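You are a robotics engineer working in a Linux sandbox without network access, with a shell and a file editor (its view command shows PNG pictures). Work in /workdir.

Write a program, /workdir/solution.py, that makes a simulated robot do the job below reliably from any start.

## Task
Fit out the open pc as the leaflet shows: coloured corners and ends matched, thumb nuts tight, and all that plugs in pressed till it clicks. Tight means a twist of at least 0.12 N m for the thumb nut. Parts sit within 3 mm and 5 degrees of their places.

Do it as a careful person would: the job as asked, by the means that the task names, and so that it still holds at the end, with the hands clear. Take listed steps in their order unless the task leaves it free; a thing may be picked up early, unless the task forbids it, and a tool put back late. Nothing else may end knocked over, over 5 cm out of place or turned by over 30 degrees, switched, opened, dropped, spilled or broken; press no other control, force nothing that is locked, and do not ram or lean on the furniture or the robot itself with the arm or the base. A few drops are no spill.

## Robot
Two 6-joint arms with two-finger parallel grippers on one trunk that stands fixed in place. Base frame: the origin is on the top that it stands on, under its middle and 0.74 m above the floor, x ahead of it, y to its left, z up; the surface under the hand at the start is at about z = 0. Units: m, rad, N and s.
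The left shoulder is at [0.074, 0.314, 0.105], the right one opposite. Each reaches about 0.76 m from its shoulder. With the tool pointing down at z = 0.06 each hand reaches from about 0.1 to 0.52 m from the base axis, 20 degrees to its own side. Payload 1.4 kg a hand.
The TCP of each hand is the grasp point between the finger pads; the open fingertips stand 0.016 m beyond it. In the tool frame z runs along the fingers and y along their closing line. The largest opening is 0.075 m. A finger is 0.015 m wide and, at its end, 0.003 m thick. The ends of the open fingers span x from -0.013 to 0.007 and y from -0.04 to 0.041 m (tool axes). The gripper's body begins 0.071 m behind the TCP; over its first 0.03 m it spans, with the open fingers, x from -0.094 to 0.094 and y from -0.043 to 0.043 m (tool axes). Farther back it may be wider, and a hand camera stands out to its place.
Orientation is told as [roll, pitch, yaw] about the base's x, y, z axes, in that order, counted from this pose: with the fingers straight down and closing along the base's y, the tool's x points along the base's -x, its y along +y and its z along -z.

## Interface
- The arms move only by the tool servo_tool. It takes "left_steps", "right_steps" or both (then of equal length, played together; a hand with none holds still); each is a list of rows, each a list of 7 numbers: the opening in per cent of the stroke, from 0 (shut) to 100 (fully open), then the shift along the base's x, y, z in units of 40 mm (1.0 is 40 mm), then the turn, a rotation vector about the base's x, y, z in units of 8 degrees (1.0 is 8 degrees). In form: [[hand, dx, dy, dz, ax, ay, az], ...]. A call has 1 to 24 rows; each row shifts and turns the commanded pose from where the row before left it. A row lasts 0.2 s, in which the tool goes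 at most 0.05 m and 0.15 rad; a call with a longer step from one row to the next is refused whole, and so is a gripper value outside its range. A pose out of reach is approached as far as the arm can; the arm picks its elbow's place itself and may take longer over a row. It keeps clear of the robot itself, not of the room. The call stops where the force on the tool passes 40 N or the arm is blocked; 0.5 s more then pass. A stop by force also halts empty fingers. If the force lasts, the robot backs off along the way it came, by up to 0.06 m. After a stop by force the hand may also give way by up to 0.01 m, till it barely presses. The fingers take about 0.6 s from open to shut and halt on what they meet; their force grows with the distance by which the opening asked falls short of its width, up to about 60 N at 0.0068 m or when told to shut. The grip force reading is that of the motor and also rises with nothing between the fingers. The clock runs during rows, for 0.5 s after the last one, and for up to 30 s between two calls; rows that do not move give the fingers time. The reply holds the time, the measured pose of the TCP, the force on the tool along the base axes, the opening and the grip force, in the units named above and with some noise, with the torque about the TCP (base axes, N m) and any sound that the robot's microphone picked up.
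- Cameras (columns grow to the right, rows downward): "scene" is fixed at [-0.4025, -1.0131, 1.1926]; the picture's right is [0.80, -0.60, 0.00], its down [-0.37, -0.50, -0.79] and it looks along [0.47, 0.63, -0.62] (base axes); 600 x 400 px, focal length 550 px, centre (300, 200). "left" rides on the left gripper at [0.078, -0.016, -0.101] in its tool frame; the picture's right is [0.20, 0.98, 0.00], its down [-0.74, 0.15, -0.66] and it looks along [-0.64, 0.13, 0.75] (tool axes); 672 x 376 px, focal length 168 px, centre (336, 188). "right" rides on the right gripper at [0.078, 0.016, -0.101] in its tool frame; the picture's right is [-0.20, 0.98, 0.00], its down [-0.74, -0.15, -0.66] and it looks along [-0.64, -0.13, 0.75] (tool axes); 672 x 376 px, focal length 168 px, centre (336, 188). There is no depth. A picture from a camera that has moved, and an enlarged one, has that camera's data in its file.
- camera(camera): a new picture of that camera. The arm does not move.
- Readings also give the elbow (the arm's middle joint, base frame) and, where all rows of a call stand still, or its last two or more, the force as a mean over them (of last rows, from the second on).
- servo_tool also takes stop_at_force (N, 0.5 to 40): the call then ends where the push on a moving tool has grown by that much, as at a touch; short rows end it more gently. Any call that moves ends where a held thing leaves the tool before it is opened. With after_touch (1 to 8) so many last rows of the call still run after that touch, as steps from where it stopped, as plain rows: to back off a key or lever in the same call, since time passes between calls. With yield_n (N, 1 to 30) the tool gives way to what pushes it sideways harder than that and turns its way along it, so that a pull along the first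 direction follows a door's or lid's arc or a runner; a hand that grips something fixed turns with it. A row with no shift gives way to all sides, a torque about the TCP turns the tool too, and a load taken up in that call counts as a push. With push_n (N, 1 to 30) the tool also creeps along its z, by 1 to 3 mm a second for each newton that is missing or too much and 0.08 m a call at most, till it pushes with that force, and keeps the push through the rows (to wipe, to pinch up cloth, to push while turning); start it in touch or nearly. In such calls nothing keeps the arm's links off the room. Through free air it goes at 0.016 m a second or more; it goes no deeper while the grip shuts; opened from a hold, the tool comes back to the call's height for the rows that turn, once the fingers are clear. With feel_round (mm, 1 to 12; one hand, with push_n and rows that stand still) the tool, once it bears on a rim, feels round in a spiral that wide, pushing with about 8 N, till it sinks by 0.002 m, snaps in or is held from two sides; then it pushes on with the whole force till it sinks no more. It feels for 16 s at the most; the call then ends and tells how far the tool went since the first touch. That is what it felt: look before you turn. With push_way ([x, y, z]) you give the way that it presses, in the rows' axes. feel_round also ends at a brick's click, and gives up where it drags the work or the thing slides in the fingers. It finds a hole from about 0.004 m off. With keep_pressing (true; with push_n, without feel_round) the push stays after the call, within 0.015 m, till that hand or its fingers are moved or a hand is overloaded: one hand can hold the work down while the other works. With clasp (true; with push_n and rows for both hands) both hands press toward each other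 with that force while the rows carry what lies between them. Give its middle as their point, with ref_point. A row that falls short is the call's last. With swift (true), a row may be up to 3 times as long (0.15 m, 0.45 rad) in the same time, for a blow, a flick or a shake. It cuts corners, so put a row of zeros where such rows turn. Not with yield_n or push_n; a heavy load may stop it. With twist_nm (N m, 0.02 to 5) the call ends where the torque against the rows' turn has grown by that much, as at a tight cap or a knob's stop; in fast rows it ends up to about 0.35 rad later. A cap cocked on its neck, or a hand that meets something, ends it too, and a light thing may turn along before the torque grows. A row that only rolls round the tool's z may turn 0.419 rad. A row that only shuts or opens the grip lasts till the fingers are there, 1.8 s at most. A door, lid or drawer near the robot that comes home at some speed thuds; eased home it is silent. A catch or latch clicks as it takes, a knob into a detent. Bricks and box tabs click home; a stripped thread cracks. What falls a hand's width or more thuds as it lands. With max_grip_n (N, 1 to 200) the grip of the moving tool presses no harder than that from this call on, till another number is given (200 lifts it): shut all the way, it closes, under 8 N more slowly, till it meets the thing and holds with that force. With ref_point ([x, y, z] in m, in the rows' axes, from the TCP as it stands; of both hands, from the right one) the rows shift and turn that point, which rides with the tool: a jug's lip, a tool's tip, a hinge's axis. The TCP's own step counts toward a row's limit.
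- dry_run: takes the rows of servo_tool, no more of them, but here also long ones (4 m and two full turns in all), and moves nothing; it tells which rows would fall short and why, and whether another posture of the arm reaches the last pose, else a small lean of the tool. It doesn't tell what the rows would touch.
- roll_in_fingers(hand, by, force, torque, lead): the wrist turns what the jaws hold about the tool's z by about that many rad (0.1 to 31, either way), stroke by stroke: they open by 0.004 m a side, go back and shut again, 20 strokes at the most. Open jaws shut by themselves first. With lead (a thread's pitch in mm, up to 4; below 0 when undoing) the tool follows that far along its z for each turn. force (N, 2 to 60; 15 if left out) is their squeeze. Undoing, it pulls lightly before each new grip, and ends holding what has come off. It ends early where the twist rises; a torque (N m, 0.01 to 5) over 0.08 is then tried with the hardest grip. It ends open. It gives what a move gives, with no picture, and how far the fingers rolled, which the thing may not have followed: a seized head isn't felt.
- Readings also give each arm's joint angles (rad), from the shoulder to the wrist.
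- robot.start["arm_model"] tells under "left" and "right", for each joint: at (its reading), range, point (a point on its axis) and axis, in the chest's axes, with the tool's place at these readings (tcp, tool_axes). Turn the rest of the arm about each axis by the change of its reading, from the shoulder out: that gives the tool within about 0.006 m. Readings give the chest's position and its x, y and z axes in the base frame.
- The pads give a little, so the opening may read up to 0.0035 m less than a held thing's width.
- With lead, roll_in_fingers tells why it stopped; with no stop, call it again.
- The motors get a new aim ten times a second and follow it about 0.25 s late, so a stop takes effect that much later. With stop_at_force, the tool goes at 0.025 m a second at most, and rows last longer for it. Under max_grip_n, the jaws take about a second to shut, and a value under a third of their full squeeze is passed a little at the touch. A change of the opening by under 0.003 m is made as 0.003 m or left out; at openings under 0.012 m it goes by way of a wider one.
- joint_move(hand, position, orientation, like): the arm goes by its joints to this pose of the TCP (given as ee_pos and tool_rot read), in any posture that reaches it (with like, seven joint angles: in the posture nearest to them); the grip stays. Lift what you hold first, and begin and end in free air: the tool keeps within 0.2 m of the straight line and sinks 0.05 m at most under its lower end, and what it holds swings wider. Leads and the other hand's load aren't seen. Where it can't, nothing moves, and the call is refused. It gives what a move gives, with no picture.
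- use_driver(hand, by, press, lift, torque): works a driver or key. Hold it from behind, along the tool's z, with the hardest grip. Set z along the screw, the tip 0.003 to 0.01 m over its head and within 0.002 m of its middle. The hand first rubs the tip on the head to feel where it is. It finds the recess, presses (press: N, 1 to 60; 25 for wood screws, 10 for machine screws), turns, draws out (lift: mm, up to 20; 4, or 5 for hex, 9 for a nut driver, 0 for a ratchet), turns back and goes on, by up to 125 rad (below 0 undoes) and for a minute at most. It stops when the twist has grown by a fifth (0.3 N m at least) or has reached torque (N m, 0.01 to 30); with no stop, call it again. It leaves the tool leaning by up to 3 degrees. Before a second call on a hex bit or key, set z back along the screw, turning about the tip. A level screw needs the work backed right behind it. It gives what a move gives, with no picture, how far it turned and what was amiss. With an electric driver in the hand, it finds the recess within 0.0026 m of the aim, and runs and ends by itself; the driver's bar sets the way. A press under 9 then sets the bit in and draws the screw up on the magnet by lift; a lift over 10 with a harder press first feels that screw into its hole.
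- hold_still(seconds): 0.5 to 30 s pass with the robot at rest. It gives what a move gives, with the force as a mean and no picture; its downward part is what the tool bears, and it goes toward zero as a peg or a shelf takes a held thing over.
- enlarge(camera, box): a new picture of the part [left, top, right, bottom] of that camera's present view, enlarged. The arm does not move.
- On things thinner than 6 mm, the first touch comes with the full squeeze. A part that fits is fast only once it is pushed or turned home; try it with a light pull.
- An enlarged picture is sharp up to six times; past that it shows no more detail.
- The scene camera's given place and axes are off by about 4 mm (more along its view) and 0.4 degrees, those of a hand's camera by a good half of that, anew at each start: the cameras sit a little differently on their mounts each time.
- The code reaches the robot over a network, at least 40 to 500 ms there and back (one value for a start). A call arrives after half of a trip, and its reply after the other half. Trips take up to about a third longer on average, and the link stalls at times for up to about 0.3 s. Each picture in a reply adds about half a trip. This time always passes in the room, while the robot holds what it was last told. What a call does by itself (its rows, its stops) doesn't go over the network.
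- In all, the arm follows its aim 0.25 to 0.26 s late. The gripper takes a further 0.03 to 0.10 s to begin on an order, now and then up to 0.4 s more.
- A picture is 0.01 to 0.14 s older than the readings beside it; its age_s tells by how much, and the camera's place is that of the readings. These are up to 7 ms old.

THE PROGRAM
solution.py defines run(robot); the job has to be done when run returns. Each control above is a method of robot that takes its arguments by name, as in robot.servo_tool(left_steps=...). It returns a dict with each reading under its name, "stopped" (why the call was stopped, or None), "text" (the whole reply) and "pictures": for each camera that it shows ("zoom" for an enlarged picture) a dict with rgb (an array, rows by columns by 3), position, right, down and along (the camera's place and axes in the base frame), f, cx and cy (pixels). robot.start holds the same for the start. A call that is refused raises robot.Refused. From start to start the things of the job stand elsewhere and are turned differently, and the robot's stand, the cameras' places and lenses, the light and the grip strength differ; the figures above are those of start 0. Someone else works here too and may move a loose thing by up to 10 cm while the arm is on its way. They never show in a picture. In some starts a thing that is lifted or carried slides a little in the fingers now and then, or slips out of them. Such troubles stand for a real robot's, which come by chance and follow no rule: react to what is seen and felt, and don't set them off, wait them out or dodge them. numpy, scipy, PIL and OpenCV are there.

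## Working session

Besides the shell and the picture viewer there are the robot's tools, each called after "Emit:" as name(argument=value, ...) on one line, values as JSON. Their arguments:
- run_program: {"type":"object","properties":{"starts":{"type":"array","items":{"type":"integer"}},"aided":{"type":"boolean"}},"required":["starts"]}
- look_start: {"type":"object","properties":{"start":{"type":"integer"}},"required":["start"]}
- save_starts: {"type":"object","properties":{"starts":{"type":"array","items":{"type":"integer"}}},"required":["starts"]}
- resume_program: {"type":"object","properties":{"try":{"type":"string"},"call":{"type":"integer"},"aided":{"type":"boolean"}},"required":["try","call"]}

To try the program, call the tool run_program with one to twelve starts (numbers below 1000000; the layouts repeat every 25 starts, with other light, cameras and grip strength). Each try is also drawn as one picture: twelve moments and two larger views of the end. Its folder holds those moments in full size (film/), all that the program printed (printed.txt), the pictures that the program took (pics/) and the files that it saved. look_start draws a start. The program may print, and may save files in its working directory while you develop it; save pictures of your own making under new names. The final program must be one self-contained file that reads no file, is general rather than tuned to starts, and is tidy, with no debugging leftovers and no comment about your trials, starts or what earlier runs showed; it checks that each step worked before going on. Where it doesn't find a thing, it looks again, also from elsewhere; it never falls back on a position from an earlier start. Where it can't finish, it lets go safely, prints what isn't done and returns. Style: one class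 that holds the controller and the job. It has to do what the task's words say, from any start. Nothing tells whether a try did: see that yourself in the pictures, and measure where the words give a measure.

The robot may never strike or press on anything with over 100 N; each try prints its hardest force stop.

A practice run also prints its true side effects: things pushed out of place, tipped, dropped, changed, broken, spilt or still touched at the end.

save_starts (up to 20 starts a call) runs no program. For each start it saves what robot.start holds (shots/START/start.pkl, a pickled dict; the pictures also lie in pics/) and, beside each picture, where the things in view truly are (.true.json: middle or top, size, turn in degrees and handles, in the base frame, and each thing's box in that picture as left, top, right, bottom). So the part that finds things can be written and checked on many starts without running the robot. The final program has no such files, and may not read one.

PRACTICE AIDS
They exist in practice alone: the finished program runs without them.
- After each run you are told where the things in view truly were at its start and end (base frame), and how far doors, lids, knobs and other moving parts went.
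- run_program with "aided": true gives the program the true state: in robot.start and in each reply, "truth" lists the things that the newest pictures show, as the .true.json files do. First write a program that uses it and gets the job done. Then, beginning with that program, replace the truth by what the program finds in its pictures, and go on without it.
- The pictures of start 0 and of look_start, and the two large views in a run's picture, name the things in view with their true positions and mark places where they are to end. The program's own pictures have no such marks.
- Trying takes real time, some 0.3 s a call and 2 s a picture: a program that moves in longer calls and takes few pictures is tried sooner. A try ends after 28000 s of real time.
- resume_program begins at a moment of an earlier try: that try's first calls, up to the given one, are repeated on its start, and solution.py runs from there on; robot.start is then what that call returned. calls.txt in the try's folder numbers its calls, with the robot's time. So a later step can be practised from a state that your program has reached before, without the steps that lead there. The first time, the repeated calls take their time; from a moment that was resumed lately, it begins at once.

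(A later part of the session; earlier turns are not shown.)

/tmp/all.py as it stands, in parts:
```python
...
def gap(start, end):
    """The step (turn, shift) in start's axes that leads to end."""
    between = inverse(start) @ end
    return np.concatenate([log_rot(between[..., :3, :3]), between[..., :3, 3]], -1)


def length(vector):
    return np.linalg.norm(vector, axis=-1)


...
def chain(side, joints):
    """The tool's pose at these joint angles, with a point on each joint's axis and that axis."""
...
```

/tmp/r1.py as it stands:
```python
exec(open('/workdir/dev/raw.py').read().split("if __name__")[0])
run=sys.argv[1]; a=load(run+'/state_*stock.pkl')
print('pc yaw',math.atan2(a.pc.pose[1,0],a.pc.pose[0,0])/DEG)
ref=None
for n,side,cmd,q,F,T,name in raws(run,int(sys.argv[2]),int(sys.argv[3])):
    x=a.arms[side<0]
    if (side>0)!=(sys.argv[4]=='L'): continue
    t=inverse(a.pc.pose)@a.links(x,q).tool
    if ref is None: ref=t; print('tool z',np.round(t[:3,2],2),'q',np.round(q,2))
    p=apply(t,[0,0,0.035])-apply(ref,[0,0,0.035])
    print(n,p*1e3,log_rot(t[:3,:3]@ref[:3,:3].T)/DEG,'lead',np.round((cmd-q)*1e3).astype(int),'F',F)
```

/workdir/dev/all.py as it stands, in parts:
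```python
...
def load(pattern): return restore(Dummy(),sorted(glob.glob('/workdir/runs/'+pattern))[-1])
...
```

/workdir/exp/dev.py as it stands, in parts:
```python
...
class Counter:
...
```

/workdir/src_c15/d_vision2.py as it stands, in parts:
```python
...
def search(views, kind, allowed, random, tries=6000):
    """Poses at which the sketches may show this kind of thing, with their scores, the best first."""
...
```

```bash
cd /workdir; sed -n 200,319p src/g_robot.py | grep -v '#dbg' | cut -c1-170; grep -n "def plan_shove" -A36 src/j_plan.py | grep -v '#dbg' | cut -d- -f2- | cut -c1-170; grep -n "def rate(" -A22 src/j_plan.py | cut -d- -f2- | cut -c1-170; grep -n "def deflection" -A8 src/e_arm.py | cut -c1-170; grep -n "STIFFNESS =\|FRICTION =" src/*.py | cut -c1-200
```

```text
    def headroom(self, arm, tool):
        """The shift from this pose of the tool, upward or else backward, that gives the arm room to move about."""
        ways = np.r_[[UP], spin(Y, np.array([0, -35, -70, 35]) * DEG)[..., Z] @ -tool[:3, :3].T]
        shifts = (ways[:, None] * np.arange(0, 0.1, 0.01)[:, None]).reshape(-1, 3)
        joints = self.displaced(arm, tool, shifts)
        turned = length(gap(tool, self.links(arm, joints).tool)[:, :3])
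        room = self.room_for(arm, joints)
        passable = (leeway(joints) > min(leeway(joints[0]), 0) - 0.01) & (room > min(2 * room[0], room[0], 5 * MM) - 2 * MM)
        open_way = np.minimum.accumulate(passable.reshape(len(ways), -1), 1)
        worth = np.minimum(room, 0.02) - 0.05 * (3 * length(shifts) - 2 * shifts[:, Z] * ~shifts[:, :2].any(1)) - 0.02 * turned
        return shifts[np.where(open_way.ravel(), worth, -1).argmax()]

    def route(self, arm, goal):
        """Waypoints from here to these joint angles that keep the arm clear, or None; ways are grown from both ends."""
        start = arm.joints
        ends = self.room_for(arm, np.array([start, goal]))
        tips = chain(arm.side, np.array([start, goal])).tool[:, :3, 3]

        def clear(a, b):
            joints = np.linspace(a, b, int(np.abs((b - a) * [2, 2, 2, 1.5, 1, 0.6]).max() / 0.07) + 3)
            away = length(chain(arm.side, joints).tool[:, None, :3, 3] - tips)
            needed = np.minimum(0.022, (ends - 2 * MM + 0.2 * away).min(1))
            if leeway(joints).min() < min(leeway(np.array([a, b])).min(), 0.05) - 0.01:
                return False
            return all((self.room_for(arm, joints[k::3]) >= needed[k::3]).all() for k in range(3))

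        if self.reach(arm, goal) < -0.01 or ends[1] < -3 * MM:
            return None
        if clear(start, goal):
            return [goal]
        leaving, arriving = [[start]], [[goal]]
        for k in range(160):
            own, others = (leaving, arriving) if k % 2 else (arriving, leaving)
            way = own[self.random.integers(len(own)) * (k > 12)]
            lifts = self.random.normal([0, -0.25, 0.1, -0.2, 0, 0], [0.25, 0.2, 0.3, 0.25, 0.25, 0.2], (6, 6))
            vias = way[-1] + lifts * self.random.uniform(0.3, 1.2)
            vias = vias[self.reach(arm, vias) > 0.01]
            via = vias[np.minimum(self.room_for(arm, vias), 0.06).argmax()] if len(vias) else way[-1]
            if len(vias) and clear(way[-1], via):
                own.append(way + [via])
                for rest in [others[0]] + sorted(others[1:], key=lambda rest: length(rest[-1] - via))[:3]:
                    if clear(via, rest[-1]):
                        return (own[-1] + rest[::-1])[::1 if k % 2 else -1][1:]
        return None

    def travel(self, arm, goal, rest=0):
        self.withdraw(arm, self.headroom(arm, self.tool(arm)))
        waypoints = self.route(arm, goal)
        if waypoints is None:
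            raise Trouble(f"there is no clear way for the {arm.name} arm")
        self.glide(arm, waypoints, rest=rest)
        arm.trim = np.zeros(6)

    def visit(self, arm, goal, rest):
        """Goes to these joint angles if there is a clear way within the arm's reach; tells whether it got there."""
        waypoints = self.route(arm, goal)
        if waypoints is None:
            return False
        reply = self.send(arm, self.paced(arm, waypoints), rest)
        if reply["stopped"]:
            self.unhindered(arm, reply)
        return not reply["halt"]

    def posture(self, arm, heading, radius, height, tilt):
        """Joint angles with the hand at this radius and heading (outward is positive) from its shoulder."""
        turn = spin(Z, arm.side * heading)
        place = shoulder(arm.side) * [1, 1, 0] + turn @ [radius, 0, height]
        return unchain(arm.side, pose(turn @ spin(Y, -tilt) @ DOWNWARD, place))

    def parking(self, arm):
        return self.posture(arm, 0.7, 0.18, 0.24, 0.45)

    def park(self, arm):
        goal = self.parking(arm)
        if np.abs(goal - arm.joints).max() > 0.1:
            self.travel(arm, goal)

    def grip(self, arm, opening):
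        arm.opening = float(np.clip(opening, 0, STROKE))
        self.send(arm, np.zeros((0, 4, 4)), 1)

    # ------------------------------------------------------------ looking

    def picture(self, arm, middle, zoom):
        """An enlarged picture from this hand, around a pixel of its whole view."""
        size = arm.lens.size
        half = size / 2 / np.clip(zoom, 1.01, 6)
        middle = np.clip(middle, half + 0.01, size - half - 0.01)
        shot = self.robot.enlarge(camera=arm.name, box=[*(middle - half), *(middle + half)])["pictures"]["zoom"]
        joints = unchain(arm.side, camera_pose(shot) @ inverse(arm.given_mount)) + arm.play
        tool = self.links(arm, joints).tool
        return Record(arm=arm, joints=joints, tool=tool, pose=tool @ arm.mount, own=self.robot_scene(arm, tool),
                      rgb=cv2.GaussianBlur(np.asarray(shot["rgb"], np.uint8), (0, 0), 0.7), white=arm.white,
                      f=shot["f"], centre=np.array([shot["cx"], shot["cy"]]), size=size)

    def robot_scene(self, arm, tool):
        """What a hand's camera may see of the robot: its own fingers and upper arm, and the other arm."""
        other = self.other(arm)
        theirs = self.links(other, other.joints + other.play)
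        return ([(fingers_shape(round(arm.width, 4)), tool), (hand_shape(other.side, round(other.width, 4)), theirs.tool)]
                + arm_scene(self.links(arm, arm.joints))[:1] + arm_scene(theirs))

    def look_at(self, arm, points, spare=0.0):
        """A picture from this hand that holds these points, with some m to spare around them."""
        lens = arm.lens
        local = apply(inverse(self.tool(arm) @ arm.mount), points)
        pixels = np.clip(project(lens, local), 0, lens.size)
        extent = np.ptp(pixels, axis=0) + 2 * spare * lens.f / np.median(local[:, Z])
        return self.picture(arm, (pixels.min(0) + pixels.max(0)) / 2, (lens.size / np.maximum(extent, 1)).min())

    def viewpoints(self, arm, targets, distances, lowest=0.35):
        """Joint angles, spread at random, from which the hand's camera sees a target past its fingers."""
        count = len(targets)
        draw = lambda low, high: self.random.uniform(low, high, count)
        heading, rise = draw(-math.pi, math.pi), np.arcsin(draw(lowest, 1))
        ray = -np.stack([np.cos(rise) * np.cos(heading), np.cos(rise) * np.sin(heading), np.sin(rise)], -1)
        in_camera = axes_from([0, -0.55, 1], [0, 1, 0])
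        turn = axes_from(ray, self.random.normal(size=(count, 3))) @ in_camera.T
        joints = self.solve(arm, pose(turn, targets - ray * draw(*distances)[:, None]) @ inverse(arm.mount))
        return joints[(self.reach(arm, joints) > 0.08) & (np.abs(joints[:, 4] - math.pi / 2) < 0.8)]
127:    def plan_shove(self, part):
        """The cheapest way to slide a part, under the shut fingertips or before them, to where it is easy to pick up."""
        self.chart(part)
        middle, points = apply(part.pose, part.shape.middle), apply(part.pose, part.shape.skin)
        foot = middle * [1, 1, 0]
        top = foot - room_over(relief([(part.shape, part.pose)], 0 * self.ground), foot) * UP
        shifts, onward = self.easier_places(part)
        onward += 2 * REGRIP
        turns = axes_from(self.random.normal([0, 0, -1], [0.8, 0.8, 0], (20000, 3)), self.random.normal(size=(20000, 3)))
        turns = turns[(turns[:, Z] @ (hand_skin(1).points[::5] - TIP * UP).T).min(1) > -0.008]
        best = Record(cost=np.inf)
        for k, arm in itertools.product(cheapest(onward)[:12], self.arms):
            way = unit(shifts[k])
            behind = ((middle - points) @ way)[np.abs(np.cross(way, points - middle)[:, Z]) < 0.012].max(initial=0)
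            rolls = part.kind.round and abs(way @ part.pose[:3, Z]) < 0.95
            rear = foot + (points[:, Z].min() + 5 * MM) * UP - (behind + 0.011) * way
            for tip, shift in [(rear, shifts[k] + 6 * MM * way), (top, shifts[k])][:(2 - rolls) * (onward[k] + 2 < best.cost)]:
                tools = pose(turns, tip - TIP * turns[..., Z])
                tools = tools[self.reach(arm, self.solve(arm, tools)) > 0.03][:800]
                tools = tools[(tip is top) | (room_to_hand(apply(inverse(tools), points), 0).min(1) > 3 * MM)]
                costs = 2 * (1 + tools[:, Z, Z]) + onward[k] + (tip is top)
                for share in (0, 1, 0.33, 0.67):
                    left = np.isfinite(costs)
                    if left.any():
                        costs[left] += self.rate(arm, shifted(tools[left], share * shift), *np.zeros((2, left.sum())), 0.01) / 4
                if costs.min(initial=np.inf) < best.cost:
                    best = Record(cost=costs.min(), arm=arm, tool=tools[costs.argmin()], shift=shift)
        return best

    def free_spots(self, radius, count, least=5 * MM):
        """Places where the table is bare within this radius, the handiest for both arms first."""
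        places = np.array([(x, y, 0) for x in np.arange(0.1, 0.5, 0.015) for y in np.arange(-0.5, 0.5, 0.015)])
        disc = np.array([spin(Z, angle)[:, X] * r for angle in np.arange(0, 6.28, 0.3) for r in np.arange(0, radius, 0.006)])
        room = room_over(self.levels, places[:, None] + disc + 2 * MM * UP, 20).min(1)
        awkward = np.max([length(places - shoulder(side)) for side in (1, -1)], 0) - 4 * room + (room < 5 * MM)
        spots = []
4:    def rate(self, arm, tools, widths, openings, rise):
        """What it costs to have the hand at each of these poses, to work its fingers there and to lift it from there."""
        joints = self.solve(arm, tools)
        ease = np.minimum(self.reach(arm, joints), self.reach(arm, self.solve(arm, shifted(tools, rise * UP))))
        chosen = np.nonzero((ease > 0.03) & (tools[:, Z, Z] < -0.5) & (np.abs(tools[:, Z, Y]) < 0.8))[0]
        other, hand = self.other(arm), hand_skin(arm.side)
        parked = Record(**{**vars(other), "joints": self.parking(other), "load": None})
        costs, ends = np.full(len(tools), np.inf), hand.points[:, Z] > 0
        for batch in np.array_split(chosen, len(chosen) // 100 + 1) if len(chosen) else []:
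            across = np.linspace(widths[batch] + 4 * MM, openings[batch], 4, endpoint=False)[..., None, None]
            tips = apply(tools[batch], hand.points[ends] + hand.opens[ends] * across)
            room = np.minimum(self.room(arm, joints[batch], openings[batch], None, parked),
                              room_over(self.levels, tips, 2.5).min((0, 2)) + 0.5 * MM)
            costs[batch] = np.where(room > 0.5 * MM, 4 * MM / (np.abs(room) + MM) + 0.04 / ease[batch], np.inf)
        return costs + self.distrust(arm, joints)

    def distrust(self, arm, joints):
        """What it costs to come near postures in which something went wrong; it also makes the plans vary."""
        near = [3 * np.exp(-(length(joints - tried) / 0.4) ** 2) for who, tried in filter(None, self.setbacks) if who is arm]
        return sum(near) + 0.5 * len(self.setbacks) * self.random.random(len(joints))

    def rate_picks(self, arm, kind, frames, grips):
        """What it costs to pick a part up or set it down, for each of its poses and each grip."""
66:def deflection(side, joints, force):
67-    """How far the command must lead the joints for the pads to exert this force."""
68-    links = chain(side, joints)
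69-    return np.cross(links.axes, apply(links.tool, PAD)[..., None, :] - links.points) @ force / STIFFNESS
70-
71-
72-def leeway(joints):
73-    """How far the joints are from their nearest limit, and from bringing the wrist over the shoulder."""
74-    upper, lower, hand = np.moveaxis(np.cumsum(joints[..., 1:4], -1), -1, 0)
src/e_arm.py:6:STIFFNESS = np.array([80, 80, 80, 10, 10, 10])    # N m for each rad by which a joint trails its command
src/e_arm.py:8:FRICTION = np.array([0.5, 0.9, 1.2, 0.11, 0.08, 0.1])    # N m
```

```bash
cd /workdir; cat > /tmp/bl.py <<'EOF'
exec(open('/workdir/dev/all.py').read())
import re
np.set_printoptions(precision=2,suppress=True,linewidth=200)
rows=[]
for d in sorted(glob.glob('/workdir/runs/04[5-7]_start*')+glob.glob('/workdir/runs/054_start*')):
    if not os.path.exists(d+'/raw.pk'): continue
    R={}; f=open(d+'/raw.pk','rb')
    while True:
        try: r=pickle.load(f)
        except EOFError: break
        R[r[0]]=r
    L=open(d+'/log.txt').read().split('\n'); last=None; stop=''
    for l in L:
        m=re.match(r'\[(\d+)\]\s+press (\d+)',l)
        if 'STOPPED' in l: stop=l.split('):')[1][:22]+l.split('stopped in')[1][:7] if '):' in l else l[:40]
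        if m and not stop: last=(int(m[1]),int(m[2]))
        if 'pressed' in l:
            if last and last[1]>=31 and last[0] in R:
                n,side,aim,j,F,T,name=R[last[0]]; g=gap(chain(side,j).tool,chain(side,aim).tool)
                rows.append((stop,'%s %s lead %d F %.0f dist %.0f ang %.2f'%(d[-11:],str(name)[:4],last[1],F[2],length(g[3:])*1e3,length(g[:3])),aim-j,l.split()[-1]))
            last=None; stop=''
        if ' seen [' in l: stop=''
for r in sorted(rows,key=lambda r:r[0][:20])[::1]:
    if r[0] or int(r[1].split('lead ')[1][:2])>=38: print(r[1],r[2],r[3][:1],r[0][8:])
EOF
python3 /tmp/bl.py | cut -c1-150; sed -n 24,50p src/j_plan.py | grep -v '#dbg' | cut -c1-170
```

```text
    def rate_picks(self, arm, kind, frames, grips):
        """What it costs to pick a part up or set it down, for each of its poses and each grip."""
        tools = frames[:, None] @ grips.pose
        lever = length((apply(tools, PAD) - apply(frames, kind.shape.middle)[:, None])[..., :2])
        costs = self.rate(arm, tools.reshape(-1, 4, 4), *np.tile([grips.width, grips.opening], len(frames)), 0.5 * HOVER)
        return costs.reshape(lever.shape) + grips.cost + (lever / 0.06) ** 2 + 2 * (1 + tools[..., Z, Z])

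    def rate_seats(self, arm, kind, frames, grips):
        """What it costs to press a part home, for each of its poses there and each grip."""
        tools = (frames[:, None] @ grips.pose).reshape(-1, 4, 4)
        costs = self.rate(arm, tools, *np.tile([grips.width, grips.opening], len(frames)), kind.entry + 0.012)
        lead = deflection(arm.side, self.solve(arm, tools), -kind.force * UP)
        costs += 30 * np.maximum((lead / MOST_LEAD).max(1) - 0.85, 0) + (2 + kind.force / 6) * (1 + tools[:, Z, Z])
        lever = length(apply(grips.pose, PAD)[:, :2])
        askew = (lever / (0.012 + 0.25 * kind.shape.high[:2].max())) ** 2 * (0.25 + kind.force / 48)
        jams = 0.13 / kind.entry * (kind.clicks & (lever > 0.026))
        return costs.reshape(len(frames), -1) + grips.cost + askew + jams

    def raised(self, frame, grips):
        """The grips for a part that lies in this pose, raised where the fingertips would meet what is under it."""
        tips = apply(frame @ grips.pose, fingertips(grips.opening))
        rise = np.clip(1.2 * MM - room_over(self.levels, tips - 0.01 * UP).min(1) - 0.01, 0, 3 * MM)
        grips = grips.copy()
        grips.pose = grips.approach = shifted(grips.pose, rise[:, None] * frame[Z, :3])
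        grips.cost += rise / (2 * MM)
        return gripsTraceback (most recent call last):
  File "/tmp/bl.py", line 15, in <module>
    if 'STOPPED' in l: stop=l.split('):')[1][:22]+l.split('stopped in')[1][:7] if '):' in l else l[:40]
                                                  ~~~~~~~~~~~~~~~~~~~~~^^^
IndexError: list index out of range
```

```bash
cd /workdir; grep -n "MOST_LEAD" src/*.py | cut -c1-200; sed -i "s/stop=l.split('):')\[1\]\[:22\]+l.split('stopped in')\[1\]\[:7\] if '):' in l else l\[:40\]/stop=('        block' if 'blocked' in l else '        force' if 'force' in l else '        other')+l.split('STOPPED')[1][11:17]/" /tmp/bl.py; python3 /tmp/bl.py | cut -c1-130
```

```text
src/e_arm.py:7:MOST_LEAD = np.array([0.19, 0.19, 0.19, 0.32, 0.4, 0.4])    # beyond which the robot takes an arm to be blocked
src/j_plan.py:37:        costs += 30 * np.maximum((lead / MOST_LEAD).max(1) - 0.85, 0) + (2 + kind.force / 6) * (1 + tools[:, Z, Z])
045_start25 memo lead 50 F 10 dist 163 ang 0.52 [ 0.01  0.28  0.13  0.11  0.03 -0.  ] s 
045_start26 memo lead 44 F 36 dist 93 ang 0.12 [-0.01  0.17  0.09 -0.21  0.11 -0.  ] c 
046_start65 memo lead 41 F 36 dist 103 ang 0.32 [ 0.01  0.17  0.12  0.03 -0.04  0.01] s 
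046_start67 netw lead 41 F 36 dist 82 ang 0.17 [ 0.    0.15  0.09 -0.17 -0.15  0.01] s 
046_start72 memo lead 41 F 36 dist 85 ang 0.17 [-0.    0.16  0.1  -0.1   0.05  0.  ] s 
047_start76 memo lead 44 F 37 dist 102 ang 0.32 [-0.    0.17  0.12  0.03  0.04 -0.  ] s 
047_start80 memo lead 41 F 36 dist 103 ang 0.32 [-0.    0.17  0.12  0.02  0.06 -0.01] s 
047_start82 memo lead 41 F 36 dist 97 ang 0.28 [ 0.    0.18  0.11 -0.01  0.01  0.  ] s 
047_start82 memo lead 41 F 37 dist 98 ang 0.29 [ 0.    0.17  0.12  0.    0.04 -0.  ] s 
054_start83 memo lead 35 F 29 dist 109 ang 0.35 [-0.01  0.18  0.1   0.07  0.04 -0.01] s block row 1
045_start34 memo lead 38 F 34 dist 137 ang 0.50 [-0.01  0.17  0.13  0.18  0.1  -0.03] s block row 4
046_start71 memo lead 35 F 28 dist 107 ang 0.30 [-0.01  0.18  0.1   0.03 -0.01  0.  ] c block row 4
047_start83 memo lead 35 F 31 dist 106 ang 0.28 [-0.01  0.18  0.09  0.01  0.05 -0.01] s block row 4
054_start83 memo lead 35 F 31 dist 107 ang 0.30 [ 0.01  0.18  0.1   0.03  0.01 -0.  ] s block row 4
046_start73 memo lead 38 F 34 dist 95 ang 0.25 [-0.    0.17  0.1  -0.03  0.07 -0.01] s block row 5
047_start83 memo lead 31 F 27 dist 113 ang 0.37 [-0.01  0.16  0.11  0.09  0.04 -0.02] s block row 5
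054_start65 memo lead 38 F 32 dist 94 ang 0.20 [-0.    0.17  0.1  -0.08  0.08 -0.01] s block row 5
054_start65 memo lead 38 F 33 dist 94 ang 0.17 [ 0.    0.17  0.1  -0.12  0.07 -0.  ] s block row 5
054_start83 memo lead 35 F 30 dist 106 ang 0.29 [-0.    0.18  0.08  0.02  0.04 -0.01] c block row 5
045_start25 memo lead 35 F 31 dist 96 ang 0.24 [ 0.01  0.16  0.1  -0.02  0.02 -0.  ] s block row 6
045_start34 memo lead 38 F 32 dist 100 ang 0.30 [ 0.01  0.17  0.11  0.02  0.02 -0.  ] s block row 6
045_start34 memo lead 38 F 34 dist 110 ang 0.35 [ 0.01  0.17  0.12  0.07  0.01 -0.  ] s block row 6
047_start82 memo lead 38 F 34 dist 104 ang 0.36 [ 0.01  0.17  0.11  0.08 -0.04  0.  ] s block row 6
047_start82 memo lead 38 F 33 dist 98 ang 0.32 [ 0.01  0.16  0.11  0.05 -0.01  0.  ] s block row 6
047_start83 memo lead 31 F 26 dist 105 ang 0.36 [-0.    0.15  0.1   0.1   0.01 -0.01] s block row 6
047_start83 memo lead 31 F 27 dist 105 ang 0.36 [-0.    0.16  0.1   0.09  0.04 -0.01] s block row 6
054_start83 memo lead 31 F 28 dist 99 ang 0.30 [ 0.    0.16  0.09  0.05  0.03 -0.01] s block row 6
054_start83 memo lead 31 F 26 dist 98 ang 0.31 [-0.    0.16  0.08  0.06  0.03 -0.01] s block row 6
046_start67 netw lead 41 F 35 dist 84 ang 0.25 [-0.01  0.15  0.11 -0.05 -0.12  0.01] s force row 4
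046_start72 memo lead 41 F 35 dist 88 ang 0.22 [-0.    0.16  0.11 -0.06  0.05  0.  ] s force row 4
045_start26 memo lead 41 F 34 dist 90 ang 0.09 [-0.    0.16  0.07 -0.24  0.09 -0.  ] s force row 5
```

```bash
cd /workdir; python3 - <<'EOF'
import re,glob,collections,numpy as np
C=collections.defaultdict(list)
for f in sorted(glob.glob('runs/04[3-7]_start*/log.txt')+glob.glob('runs/054_start*/log.txt')):
    name=None
    for l in open(f):
        if l.startswith('=='): name=l.split(None,2)[2].strip()
        if '] touch' in l: t=re.search(r'touch \[(.*?)\]',l)[1].split()[3:]
        if 'pressed' in l and 'click' in l: C[name].append(int(l.split()[2]))
        if name=='thumb nut' and ' seen [' in l:
            v=[float(x) for x in re.search(r'seen \[(.*?)\]',l)[1].split()]; h=float(l.split('height')[1].split()[0])
            if h<7.7 and l.split()[-1] not in('in','rim'): print(f[5:16],l.split()[0],t,v,h)
for k,v in C.items(): print(k,sorted(collections.Counter(v).items()))
EOF
grep -n "def nut_shape" -A4 src/c_models.py | cut -c1-170; grep -n "class Trouble" -B3 -A4 src/*.py | cut -c1-150; grep -n "def room_over" -A12 src/f_map.py | cut -c1-170; grep -n "def cooler_fan_shape" -A8 src/c_models.py | cut -c1-170
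```

```text
043_start25 [258] ['0.5', '0.2', '3.1'] [0.1, -0.8, -0.1, 0.1, 0.3, 4.9] 5.0
043_start25 [356] ['0.6', '-1.6', '3.8'] [0.1, -0.9, 0.1, -0.1, -0.5, 4.9] 4.9
043_start25 [466] ['0.2', '0.3', '1.6'] [0.4, 1.3, -0.1, -2.5, 0.9, 3.4] 3.5
043_start25 [637] ['-0.4', '0.6', '2.2'] [0.6, 1.3, 0.1, -1.9, 1.0, 3.8] 3.9
043_start25 [809] ['0.', '-0.3', '3.4'] [-0.1, -0.8, 0.1, 0.2, -0.4, 4.4] 4.5
043_start26 [332] ['0.', '-0.3', '5.9'] [-0.2, -0.4, -0.1, 0.9, 0.3, 5.3] 5.4
043_start26 [498] ['0.1', '0.1', '4.5'] [0.1, 0.3, -0.2, 0.3, 0.4, 4.7] 4.8
043_start26 [655] ['0.1', '-0.', '5.'] [-0.3, -0.3, -0.1, 0.7, 0.5, 4.5] 4.5
043_start26 [806] ['-0.3', '-0.3', '5.2'] [-0.1, -0.5, -0.2, -0.4, -0.2, 4.7] 4.7
043_start28 [288] ['0.6', '0.2', '1.9'] [0.3, 0.7, 0.4, -0.5, 0.3, 4.1] 4.2
043_start28 [408] ['0.2', '0.', '2.4'] [-0.2, 0.1, -0.2, -0.5, 0.4, 4.4] 4.5
043_start28 [540] ['-0.', '0.', '3.8'] [-0.2, -0.1, 0.2, -0.2, 0.1, 4.5] 4.5
043_start28 [674] ['-0.4', '-0.', '3.8'] [0.1, -0.4, 0.1, -0.1, -0.0, 4.2] 4.2
043_start29 [298] ['0.9', '0.4', '4.2'] [0.5, 0.8, 0.0, -0.5, 1.0, 4.5] 4.6
043_start29 [428] ['0.1', '-0.1', '3.2'] [-0.4, 0.1, -0.0, -0.3, 0.0, 5.2] 5.3
043_start29 [558] ['0.3', '0.', '4.2'] [-0.1, -0.2, 0.1, 0.2, -0.3, 4.9] 4.9
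043_start29 [740] ['-1.', '-0.6', '5.8'] [-0.4, -0.6, -0.1, 0.8, -0.9, 4.3] 4.4
043_start31 [292] ['-0.8', '-0.7', '2.3'] [0.3, 1.3, 0.2, -0.4, 0.1, 4.1] 4.2
043_start31 [398] ['0.2', '0.6', '-5.7'] [-3.9, 4.6, -0.3, -3.0, 0.8, 5.2] 5.8
043_start31 [421] ['1.2', '8.2', '-6.'] [0.7, -0.1, -0.1, 1.0, 7.5, -4.9] -4.8
043_start31 [444] ['0.8', '8.2', '-5.5'] [0.7, -0.1, 0.0, 1.1, 7.7, -4.5] -4.4
043_start31 [467] ['1.7', '7.', '-4.5'] [0.7, -0.1, 0.2, 2.0, 7.1, -4.3] -4.2
043_start31 [490] ['1.4', '7.7', '-4.3'] [0.7, 0.0, -0.1, 0.7, 7.6, -4.4] -4.3
043_start31 [506] ['0.9', '7.4', '-4.3'] [1.3, -0.2, -0.1, 1.5, 8.3, -4.4] -4.3
043_start31 [529] ['1.8', '8.6', '-4.5'] [0.8, -0.1, 0.0, 1.1, 8.0, -4.2] -4.1
043_start31 [549] ['0.8', '7.5', '-4.6'] [0.6, 0.2, 0.0, 0.9, 8.1, -4.0] -3.9
043_start31 [571] ['2.4', '7.4', '-3.9'] [0.9, -0.1, 0.2, 3.0, 7.2, -3.5] -3.4
043_start31 [586] ['1.8', '7.9', '-3.2'] [0.9, -0.1, -0.1, 1.6, 7.8, -3.9] -3.8
043_start31 [606] ['2.6', '7.7', '-4.3'] [0.8, -0.3, 0.0, 3.0, 7.3, -3.6] -3.5
043_start31 [629] ['2.5', '6.7', '-4.'] [0.9, 0.0, -0.1, 2.4, 7.3, -3.6] -3.5
043_start31 [648] ['0.1', '9.1', '-3.5'] [1.0, 0.1, 0.1, 0.1, 8.8, -3.5] -3.4
043_start31 [669] ['0.1', '8.3', '-3.3'] [0.9, -0.0, -0.1, 0.4, 8.9, -3.0] -2.9
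043_start31 [693] ['-0.1', '9.8', '-2.7'] [0.6, 0.2, 0.1, -1.2, 9.9, -2.6] -2.5
043_start31 [717] ['0.8', '10.', '-3.1'] [0.4, -0.1, 0.0, 1.3, 8.3, -2.7] -2.7
043_start31 [740] ['1.2', '8.8', '-2.3'] [0.7, 0.2, 0.2, 1.1, 9.1, -2.4] -2.4
043_start31 [754] ['1.2', '9.2', '-2.2'] [0.8, -0.6, -0.2, 1.2, 9.2, -2.0] -1.9
043_start31 [769] ['1.3', '9.', '-2.3'] [-1.5, 0.7, -0.5, 1.4, 7.5, -10.1] -9.9
043_start31 [872] ['0.3', '0.2', '3.7'] [-0.0, 0.2, -0.0, -0.7, -0.0, 4.4] 4.4
043_start31 [1005] ['0.1', '0.2', '3.4'] [0.1, -0.0, -0.4, -0.4, -0.6, 4.3] 4.3
043_start33 [381] ['-0.4', '-0.6', '4.1'] [0.7, 0.2, -0.1, -0.9, -0.3, 4.8] 4.8
043_start33 [517] ['-0.2', '-0.2', '2.8'] [-1.8, 0.5, 0.2, -0.2, -0.3, 4.2] 4.4
043_start33 [652] ['0.2', '0.5', '3.6'] [0.0, -1.0, 0.2, 0.7, 0.1, 4.4] 4.5
043_start33 [786] ['-0.5', '-0.4', '4.2'] [-0.1, -0.3, -0.1, 0.1, 0.3, 4.7] 4.7
043_start34 [271] ['1.3', '0.5', '3.1'] [-2.9, 1.9, 0.2, 0.8, 1.0, 3.7] 4.0
043_start34 [409] ['1.', '-0.3', '4.7'] [0.3, -0.8, 0.3, 0.9, -0.7, 4.4] 4.5
043_start34 [571] ['-0.4', '0.6', '3.1'] [-0.5, 0.5, -0.2, -0.4, 0.8, 3.7] 3.8
043_start34 [690] ['-0.4', '-0.2', '2.6'] [-0.5, 0.2, 0.1, -0.5, -0.6, 4.5] 4.5
043_start37 [311] ['0.3', '0.4', '4.6'] [-0.3, 0.1, -0.3, 0.1, -0.0, 4.1] 4.1
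043_start37 [446] ['1.', '-0.8', '3.9'] [0.4, 0.1, 0.0, 0.7, -0.5, 4.5] 4.5
043_start37 [575] ['-0.3', '0.1', '4.1'] [0.0, -0.5, -0.1, -0.5, -0.4, 4.7] 4.8
043_start37 [766] ['0.2', '0.3', '3.'] [-0.0, -0.3, 0.1, 0.9, -0.2, 4.6] 4.6
043_start38 [280] ['0.2', '-0.', '3.1'] [0.4, 0.1, 0.0, 0.8, 1.0, 5.4] 5.5
043_start38 [398] ['0.7', '-0.2', '2.4'] [0.3, 0.4, -0.3, 0.6, 0.1, 4.1] 4.1
043_start38 [569] ['0.1', '0.3', '3.6'] [0.3, 0.1, 0.1, -0.5, 0.2, 4.7] 4.8
043_start38 [746] ['-0.4', '0.', '2.2'] [0.3, 0.2, -0.0, -0.7, 0.5, 4.4] 4.4
043_start39 [289] ['0.3', '1.', '3.6'] [0.4, -0.6, 0.7, 1.1, 0.5, 4.2] 4.3
043_start39 [427] ['0.1', '0.1', '3.6'] [-0.3, -0.6, -0.1, -0.1, -0.6, 4.3] 4.4
043_start39 [540] ['0.8', '-0.2', '3.9'] [-0.5, 0.6, 0.1, -0.7, 0.1, 5.1] 5.1
043_start39 [745] ['0.1', '-0.3', '4.1'] [0.8, 0.0, -0.3, 0.3, -0.4, 4.8] 4.9
043_start40 [295] ['0.6', '0.1', '2.9'] [0.1, 0.6, -0.3, 0.3, 0.2, 4.2] 4.3
043_start40 [431] ['-0.2', '0.4', '3.9'] [-1.0, 0.4, -0.4, 0.1, 0.1, 5.0] 5.1
043_start40 [548] ['0.2', '0.2', '4.'] [0.2, -0.8, 0.3, 0.6, -0.3, 4.9] 4.9
043_start40 [688] ['-1.2', '-1.1', '-0.8'] [-1.2, -0.8, -0.0, -2.6, -3.4, 3.7] 3.8
043_start40 [873] ['-2.7', '-1.1', '1.6'] [0.5, 3.8, -0.3, -5.2, -2.7, 2.9] 3.3
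043_start40 [908] ['-2.3', '-0.4', '2.9'] [0.0, 0.5, 0.4, -4.4, -2.4, 2.9] 3.0
043_start40 [957] ['0.6', '1.4', '7.5'] [0.0, 1.3, -0.3, 1.9, 2.0, 7.1] 7.2
043_start41 [281] ['1.', '0.7', '4.2'] [-0.0, 0.8, 0.4, -0.0, -0.1, 4.4] 4.4
043_start41 [403] ['1.1', '-1.1', '4.7'] [-0.1, -0.3, 0.1, 0.2, -0.7, 4.3] 4.4
043_start41 [548] ['-0.8', '-0.3', '4.1'] [-0.5, 0.4, -0.2, -0.5, -0.3, 4.8] 4.9
043_start41 [698] ['0.1', '-0.1', '3.6'] [-0.4, 0.8, 0.1, -0.1, 0.1, 4.2] 4.3
046_start66 [257] ['-0.2', '-0.2', '4.2'] [-0.2, -0.2, -0.1, -7.5, -4.5, 6.1] 6.1
046_start66 [305] ['1.7', '2.', '0.6'] [0.8, -0.4, -0.2, 2.8, 5.2, 0.9] 1.0
046_start67 [299] ['-0.1', '0.7', '-2.5'] [0.6, 2.0, 0.0, 0.2, -3.1, 3.4] 3.6
046_start67 [319] ['0.1', '-0.7', '-4.3'] [-0.5, -0.7, 0.3, 4.2, -6.1, 0.6] 0.7
047_start75 [278] ['0.4', '-0.8', '-2.1'] [-0.9, -0.0, 0.3, 2.2, -4.7, -1.1] -1.1
047_start77 [406] ['2.3', '0.6', '2.7'] [0.9, 0.1, -0.9, 2.0, 2.5, 3.0] 3.1
047_start77 [426] ['-0.4', '-0.8', '2.6'] [0.5, 0.7, -1.1, -0.3, -0.5, 0.7] 0.8
047_start79 [707] ['2.2', '0.7', '6.6'] [-0.2, -0.4, -0.1, 2.6, 1.4, 6.6] 6.6
047_start79 [751] ['-0.1', '-0.6', '3.2'] [-0.0, 0.8, -0.3, -3.3, -3.1, 5.0] 5.1
047_start80 [568] ['3.3', '2.7', '8.4'] [1.1, -0.2, 0.9, 4.7, 1.4, 7.3] 7.4
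047_start81 [778] ['-0.3', '1.7', '-0.7'] [0.4, 0.3, -0.1, -1.1, 2.0, 0.3] 0.3
047_start81 [800] ['-0.3', '0.7', '-1.2'] [0.0, 0.6, 0.4, -1.7, 1.4, 0.1] 0.1
047_start81 [846] ['-1.6', '0.6', '-0.4'] [0.2, 0.3, 0.2, -2.3, 0.0, -0.1] -0.1
047_start81 [870] ['-0.4', '0.5', '-1.8'] [-0.1, 0.4, -0.0, -2.0, 0.6, -0.2] -0.1
047_start81 [898] ['0.2', '1.7', '-1.8'] [0.2, 0.2, -0.0, -1.6, 2.0, -0.4] -0.3
047_start84 [582] ['1.8', '0.', '9.'] [0.0, -2.1, 0.2, 3.4, 0.0, 7.2] 7.4
054_start67 [436] ['0.6', '1.5', '3.2'] [5.2, -3.1, -0.2, 0.5, 4.1, 3.6] 4.1
054_start79 [295] ['0.1', '0.1', '3.'] [0.2, 0.8, -0.4, -4.5, -2.6, 5.1] 5.2
054_start80 [358] ['0.9', '0.7', '1.9'] [0.0, -1.3, 0.5, 3.7, 1.1, 2.3] 2.4
054_start81 [250] ['0.6', '-0.3', '-2.8'] [0.1, 0.0, 0.0, 0.7, 0.1, -2.7] -2.7
red cooler fan [(16, 1), (22, 19), (27, 13), (31, 3)]
small heat sink [(16, 2), (22, 20), (27, 13), (31, 1)]
memory module [(8, 3), (16, 1), (22, 11), (27, 34), (31, 17), (35, 5), (38, 2), (44, 1)]
network card [(22, 2), (27, 10), (31, 30), (35, 6)]
graphics card [(22, 2), (27, 7), (31, 26), (35, 1)]
disk drive [(8, 26), (16, 30)]
84:def nut_shape():
85-    return body(rod("yellow", 0, 0, [(0, 5.4), (26.1, 5.4)], 24) + rod("yellow", 0, 0, [(26.1, 8.35), (38, 8.15)], 24))
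86-
87-
88-def cooler_fan_shape():
src/g_robot.py-1-
src/g_robot.py-2-# ---------------------------------------------------------------- the job
src/g_robot.py-3-
src/g_robot.py:4:class Trouble(Exception):
src/g_robot.py-5-    """A step did not go as planned."""
src/g_robot.py-6-
src/g_robot.py-7-
src/g_robot.py-8-class Assembler:
35:def room_over(levels, points, steep=1.0):
36-    """How far points are from the relief, with heights counted steep times; below 0 inside it."""
37-    cells = np.clip(((points[..., :2] - MAP_LOW) / CELL).astype(int), 0, MAP_SIZE - 1)
38-    above = points[..., 2:].astype(np.float32) - levels[cells[..., 0], cells[..., 1]] * np.float32(1e-4)
39-    rise = np.maximum(above, 0) * np.float32(steep)[..., None]
40-    return np.where(above[..., 0] < 0, above[..., 0], np.sqrt((rise * rise + ASIDE * ASIDE).min(-1)))
41-
42-
43-def room_beside(solids, points):
44-    """How far points are from the nearest of these solids, at least."""
45-    planes = np.concatenate([s.planes for s in solids]).astype(np.float32)
46-    starts = np.cumsum([0] + [len(s.planes) for s in solids[:-1]])
47-    heights = planes[:, :3] @ points.reshape(-1, 3).T.astype(np.float32) + planes[:, 3:]
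88:def cooler_fan_shape():
89-    solids = box("black", (-28, 28), (-28, 28), (0, 15))
90-    solids += rod("any", 0, 0, [(-0.05, 26), (15.05, 26)], 32) + rod("red", 0, 0, [(-0.1, 11), (15.1, 11)], 24)
91-    for i, j in SIGNS:
92-        solids += rod("any", 22.5 * i, 22.5 * j, [(-0.05, 2.5), (15.05, 2.5)], 12)
93-    return body(solids)
94-
95-
96-def case_fan_shape():
```

```bash
cd /workdir; grep -E "plan memory" runs/054_start83/log.txt | cut -c1-110 | head -12; grep -h -E "plan memory.*insert" runs/047_start*/log.txt | grep "holds \[1\]" | sed 's/.*ends//' | awk '{printf "%s | ", $0}' | sed 's/  */ /g; s/ insert//g; s/cost //g' | cut -c1-1500; echo; grep -n "def hand_skin" -A22 src/e_arm.py | cut -c1-160; grep -n "def in_pc" -A4 src/*.py | cut -c1-160; grep -n "^TIP\|^PAD" src/*.py
```

```text
[8] plan memory module holds [24, 5] ends [7.  2.3] cost 7.4 left insert
[8] plan memory module holds [24, 4] ends [7.  2.3] cost 7.4 left insert
[23] plan memory module holds [1] ends [7.  2.3] cost 7.0 left insert
[103] plan memory module holds [1] ends [7.5 2.3] cost 9.7 left insert
[108] plan memory module holds [1] ends [7.7 2.5] cost 9.7 left insert
[244] plan memory module holds [1] ends [7.9 2.4] cost 12.8 left insert
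[249] plan memory module holds [1] ends [8.1 2.2] cost 12.5 left insert
[299] plan memory module holds [24, 5] ends [9.  1.1] cost 9.5 left insert
[312] plan memory module holds [1] ends [9.  1.1] cost 9.0 left insert
 [1.1 inf] 1.1 left | [0.6 inf] 0.6 left | [ 2.7 11.8] 1.8 left | [1.2 8.8] 1.2 left | [14.8 1.2] 1.4 right | [17. 0.6] 0.7 right | [2.9 8.1] 3.6 left | [3.1 5.8] 3.1 left | [ 1.1 13.6] 1.5 left | [ 0.6 12.6] 0.9 left | [ 1.1 14.5] 1.1 left | [ 0.6 12.1] 0.6 left | [3.9 8.9] 4.0 left | [3.3 5.9] 3.3 left | [5.8 5.5] 6.5 left | [6.1 3.2] 6.1 left | [3.9 9.3] 4.4 left | [3.9 9.3] 3.9 left | [4.5 9.3] 6.4 left | [4.2 9.2] 6.3 left | [5. 9.4] 8.3 left | [4.7 9.3] 4.8 left | [2.8 5.7] 2.7 left | [8.7 4.2] 8.7 left | [9. 4.3] 11.8 left | [9.2 4.3] 10.6 left | [8.6 1.3] 8.6 left | [ 1.1 14.3] 1.2 left | [ 0.6 12.4] 0.6 left | [ 1.1 14.1] 1.1 left | [ 0.6 12. ] 0.6 left | 

131:def hand_skin(side):
132-    """Points on the shut hand, how they move as it opens, and how much room each needs around it."""
133-    groups = [(skin(finger_solids(way, 0)[part], spacing), way, room) for way in (1, -1)
134-              for part, spacing, room in ((slice(0, 1), 4 * MM, 0), (slice(1, 2), 9 * MM, 2 * MM),
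135-                                          (slice(2, 4), 16 * MM, 5 * MM))]
136-    groups.append((skin(palm_solids(side), 20 * MM), 0, 8 * MM))
137-    return Record(points=np.concatenate([g[0] for g in groups]),
138-                  opens=np.concatenate([np.tile([0, g[1] / 2, 0], (len(g[0]), 1)) for g in groups]),
139-                  room=np.concatenate([np.full(len(g[0]), g[2]) for g in groups]))
140-
141-
142-@functools.lru_cache(1)
143-def fixtures_shape():
144-    """What belongs to the robot and stands on the table: the arms' feet and the camera mast."""
145-    solids = rod("any", 0, 0, [(0, 50), (75, 50)]) + box("any", (-200, 15), (-25, 25), (0, 600))
146-    for y in (-300, 300):
147-        solids += rod("any", 60, y, [(0, 45), (145, 45)]) + box("any", (22, 98), span(y, 102), (0, 6))
148-    return body(solids)
149-
150-
151-@functools.lru_cache(4)
152-def bone_shape(extent):
153-    return body(rod("any", 0, 0, [(-20, 38), (extent / MM + 20, 38)], 6))
src/i_find.py:10:    def in_pc(self, points):
src/i_find.py-11-        return (np.abs(apply(inverse(self.pc.pose), points)[:, :2]) < self.pc.shape.high[:2]).all(1)
src/i_find.py-12-
src/i_find.py-13-    def work_area(self, spacing, covered=False):
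src/i_find.py-14-        """Places on the table of the work area that nothing known covers, or else on top of what does."""
src/e_arm.py:14:TIP = 0.016    # from the TCP to the fingertips
src/e_arm.py:15:PAD = np.array([0.0, 0.0, 0.009])    # where the fingers bear on a part
```

```bash
cd /workdir; cat > /tmp/up.py <<'EOF'
exec(open('/workdir/dev/all.py').read())
F=[]
for d in sorted(glob.glob('/workdir/runs/047_start*')):
    f=open(d+'/raw.pk','rb'); prev={}; G=[]
    while True:
        try: r=pickle.load(f)
        except EOFError: break
        n,side,aim,j,Fo,T,name=r; t=chain(side,j).tool
        if side in prev and name and name[:3] in('mem','net','gra','dis'):
            dz=(t-prev[side])[:3,3]
            if dz[2]>0.008 and length(dz[:2])<0.4*dz[2] and t[2,2]<-.8: G.append(Fo[2])
        prev[side]=t
    print(d[-2:],len(G),np.percentile(G,[0,10,50,90]).round(1),end=' | ')
EOF
python3 /tmp/up.py; grep -n "def audit" -A4 exp/dev.py | cut -c1-100; grep -n "audit(" src/*.py | cut -c1-140; cat /tmp/head.py exp/r1.py | cut -c1-170 | head -40
```

```text
74 6 [-1.9 -1.9 -1.4 -0.6] | 75 8 [-2.7 -2.4 -1.8 -1.1] | 76 10 [-3.4 -2.9 -1.6  0.4] | 77 8 [-4.9 -3.5 -1.4 -0.1] | 78 7 [-2.2 -2.  -1.1 -0.8] | 79 8 [-3.  -2.5 -1.6 -0.4] | 80 10 [-4.5 -2.2 -0.8  1.9] | 81 5 [-2.3 -2.1 -1.7 -0.6] | 82 14 [-17.  -12.2  -1.8  -0.8] | 83 9 [-1.8 -1.7 -1.3 -0.1] | 84 7 [-2.9 -2.7 -1.9 -1.2] | 85 8 [-2.8 -2.2 -1.8 -0.9] | 47:def audit(arm,reply):
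48-    if not reply['stopped'] and not any('out of reach' in k for k in reply):
49-        e=gap(arm.aim,chain(arm.side,arm.joints).tool); _pk.dump((CUR[0].robot.n,arm.side,unchain
50-        trace('audit',np.array(AUDIT[-1]),level=3)
51-class Budget(Exception): pass
src/g_robot.py:152:            audit(arm, reply)  #dbg
def pick_up(robot):
    a=restore(robot,'047_start82/state_1256_trouble.pkl'); a.robot.n=1172
    a.note(a.robot.hold_still(seconds=0.5))
    for arm in a.arms: arm.aim=chain(arm.side,arm.joints).tool; arm.trim=np.zeros(6)
    arm=next(x for x in a.arms if x.load); arm.load.refused=False; arm.load.sure=True
    place=pose(position=arm.load.part.kind.seats[0]); a.chart()
    return a,arm,[arm,a.other(arm)],place
def run(robot):
    quietly(lambda: go(robot))
    print(''.join(l[:150] for l in open('log.txt') if 'register' not in l and 'load mem' not in l and 'PC MOVED' not in l))
def go(robot):
    a,arm,hands,place=pick_up(robot)
    def see(tag):
        seen=a.sight_seat(hands,place); print(tag,'clicks',a.clicks,'T',arm.torque*100,end=' '); a.lodging(arm,seen); return seen
    see('start')
    joints=arm.joints; ex,ey=a.pc.pose[:3,X],a.pc.pose[:3,Y]
    lean=lambda f: a.ease(arm, joints+deflection(arm.side,joints,f),2)
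def pick_up(robot):
    a=restore(robot,'047_start82/state_1256_trouble.pkl'); a.robot.n=1172
    a.note(a.robot.hold_still(seconds=0.5))
    for arm in a.arms: arm.aim=chain(arm.side,arm.joints).tool; arm.trim=np.zeros(6)
    arm=next(x for x in a.arms if x.load); arm.load.refused=False; arm.load.sure=True
    place=pose(position=arm.load.part.kind.seats[0]); a.chart()
    return a,arm,[arm,a.other(arm)],place
def run(robot):
    quietly(lambda: go(robot))
    print(''.join(l[:150] for l in open('log.txt') if 'register' not in l and 'load mem' not in l and 'PC MOVED' not in l))
def go(robot):
    a,arm,hands,place=pick_up(robot)
    def see(tag):
        seen=a.sight_seat(hands,place); print(tag,'clicks',a.clicks,'T',arm.torque*100,end=' '); a.lodging(arm,seen); return seen
    see('start')
    joints=arm.joints; ex,ey=a.pc.pose[:3,X],a.pc.pose[:3,Y]
    lean=lambda f: a.ease(arm, joints+deflection(arm.side,joints,f),2)
    lean(-30*UP); see('jam'); lean(0*UP)
    for rep in range(2):
      for d,x in [(-9,-4),(-14,-3),(0,-6),(6,-9),(11,-11),(16,-11),(22,-9),(28,-4),(0,0)]:
        r=lean(-d*UP+x*ex); see('f %d %d'%(d,x))
        if a.clicks>2 or r['halt']: break
      if a.clicks>2: break
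```

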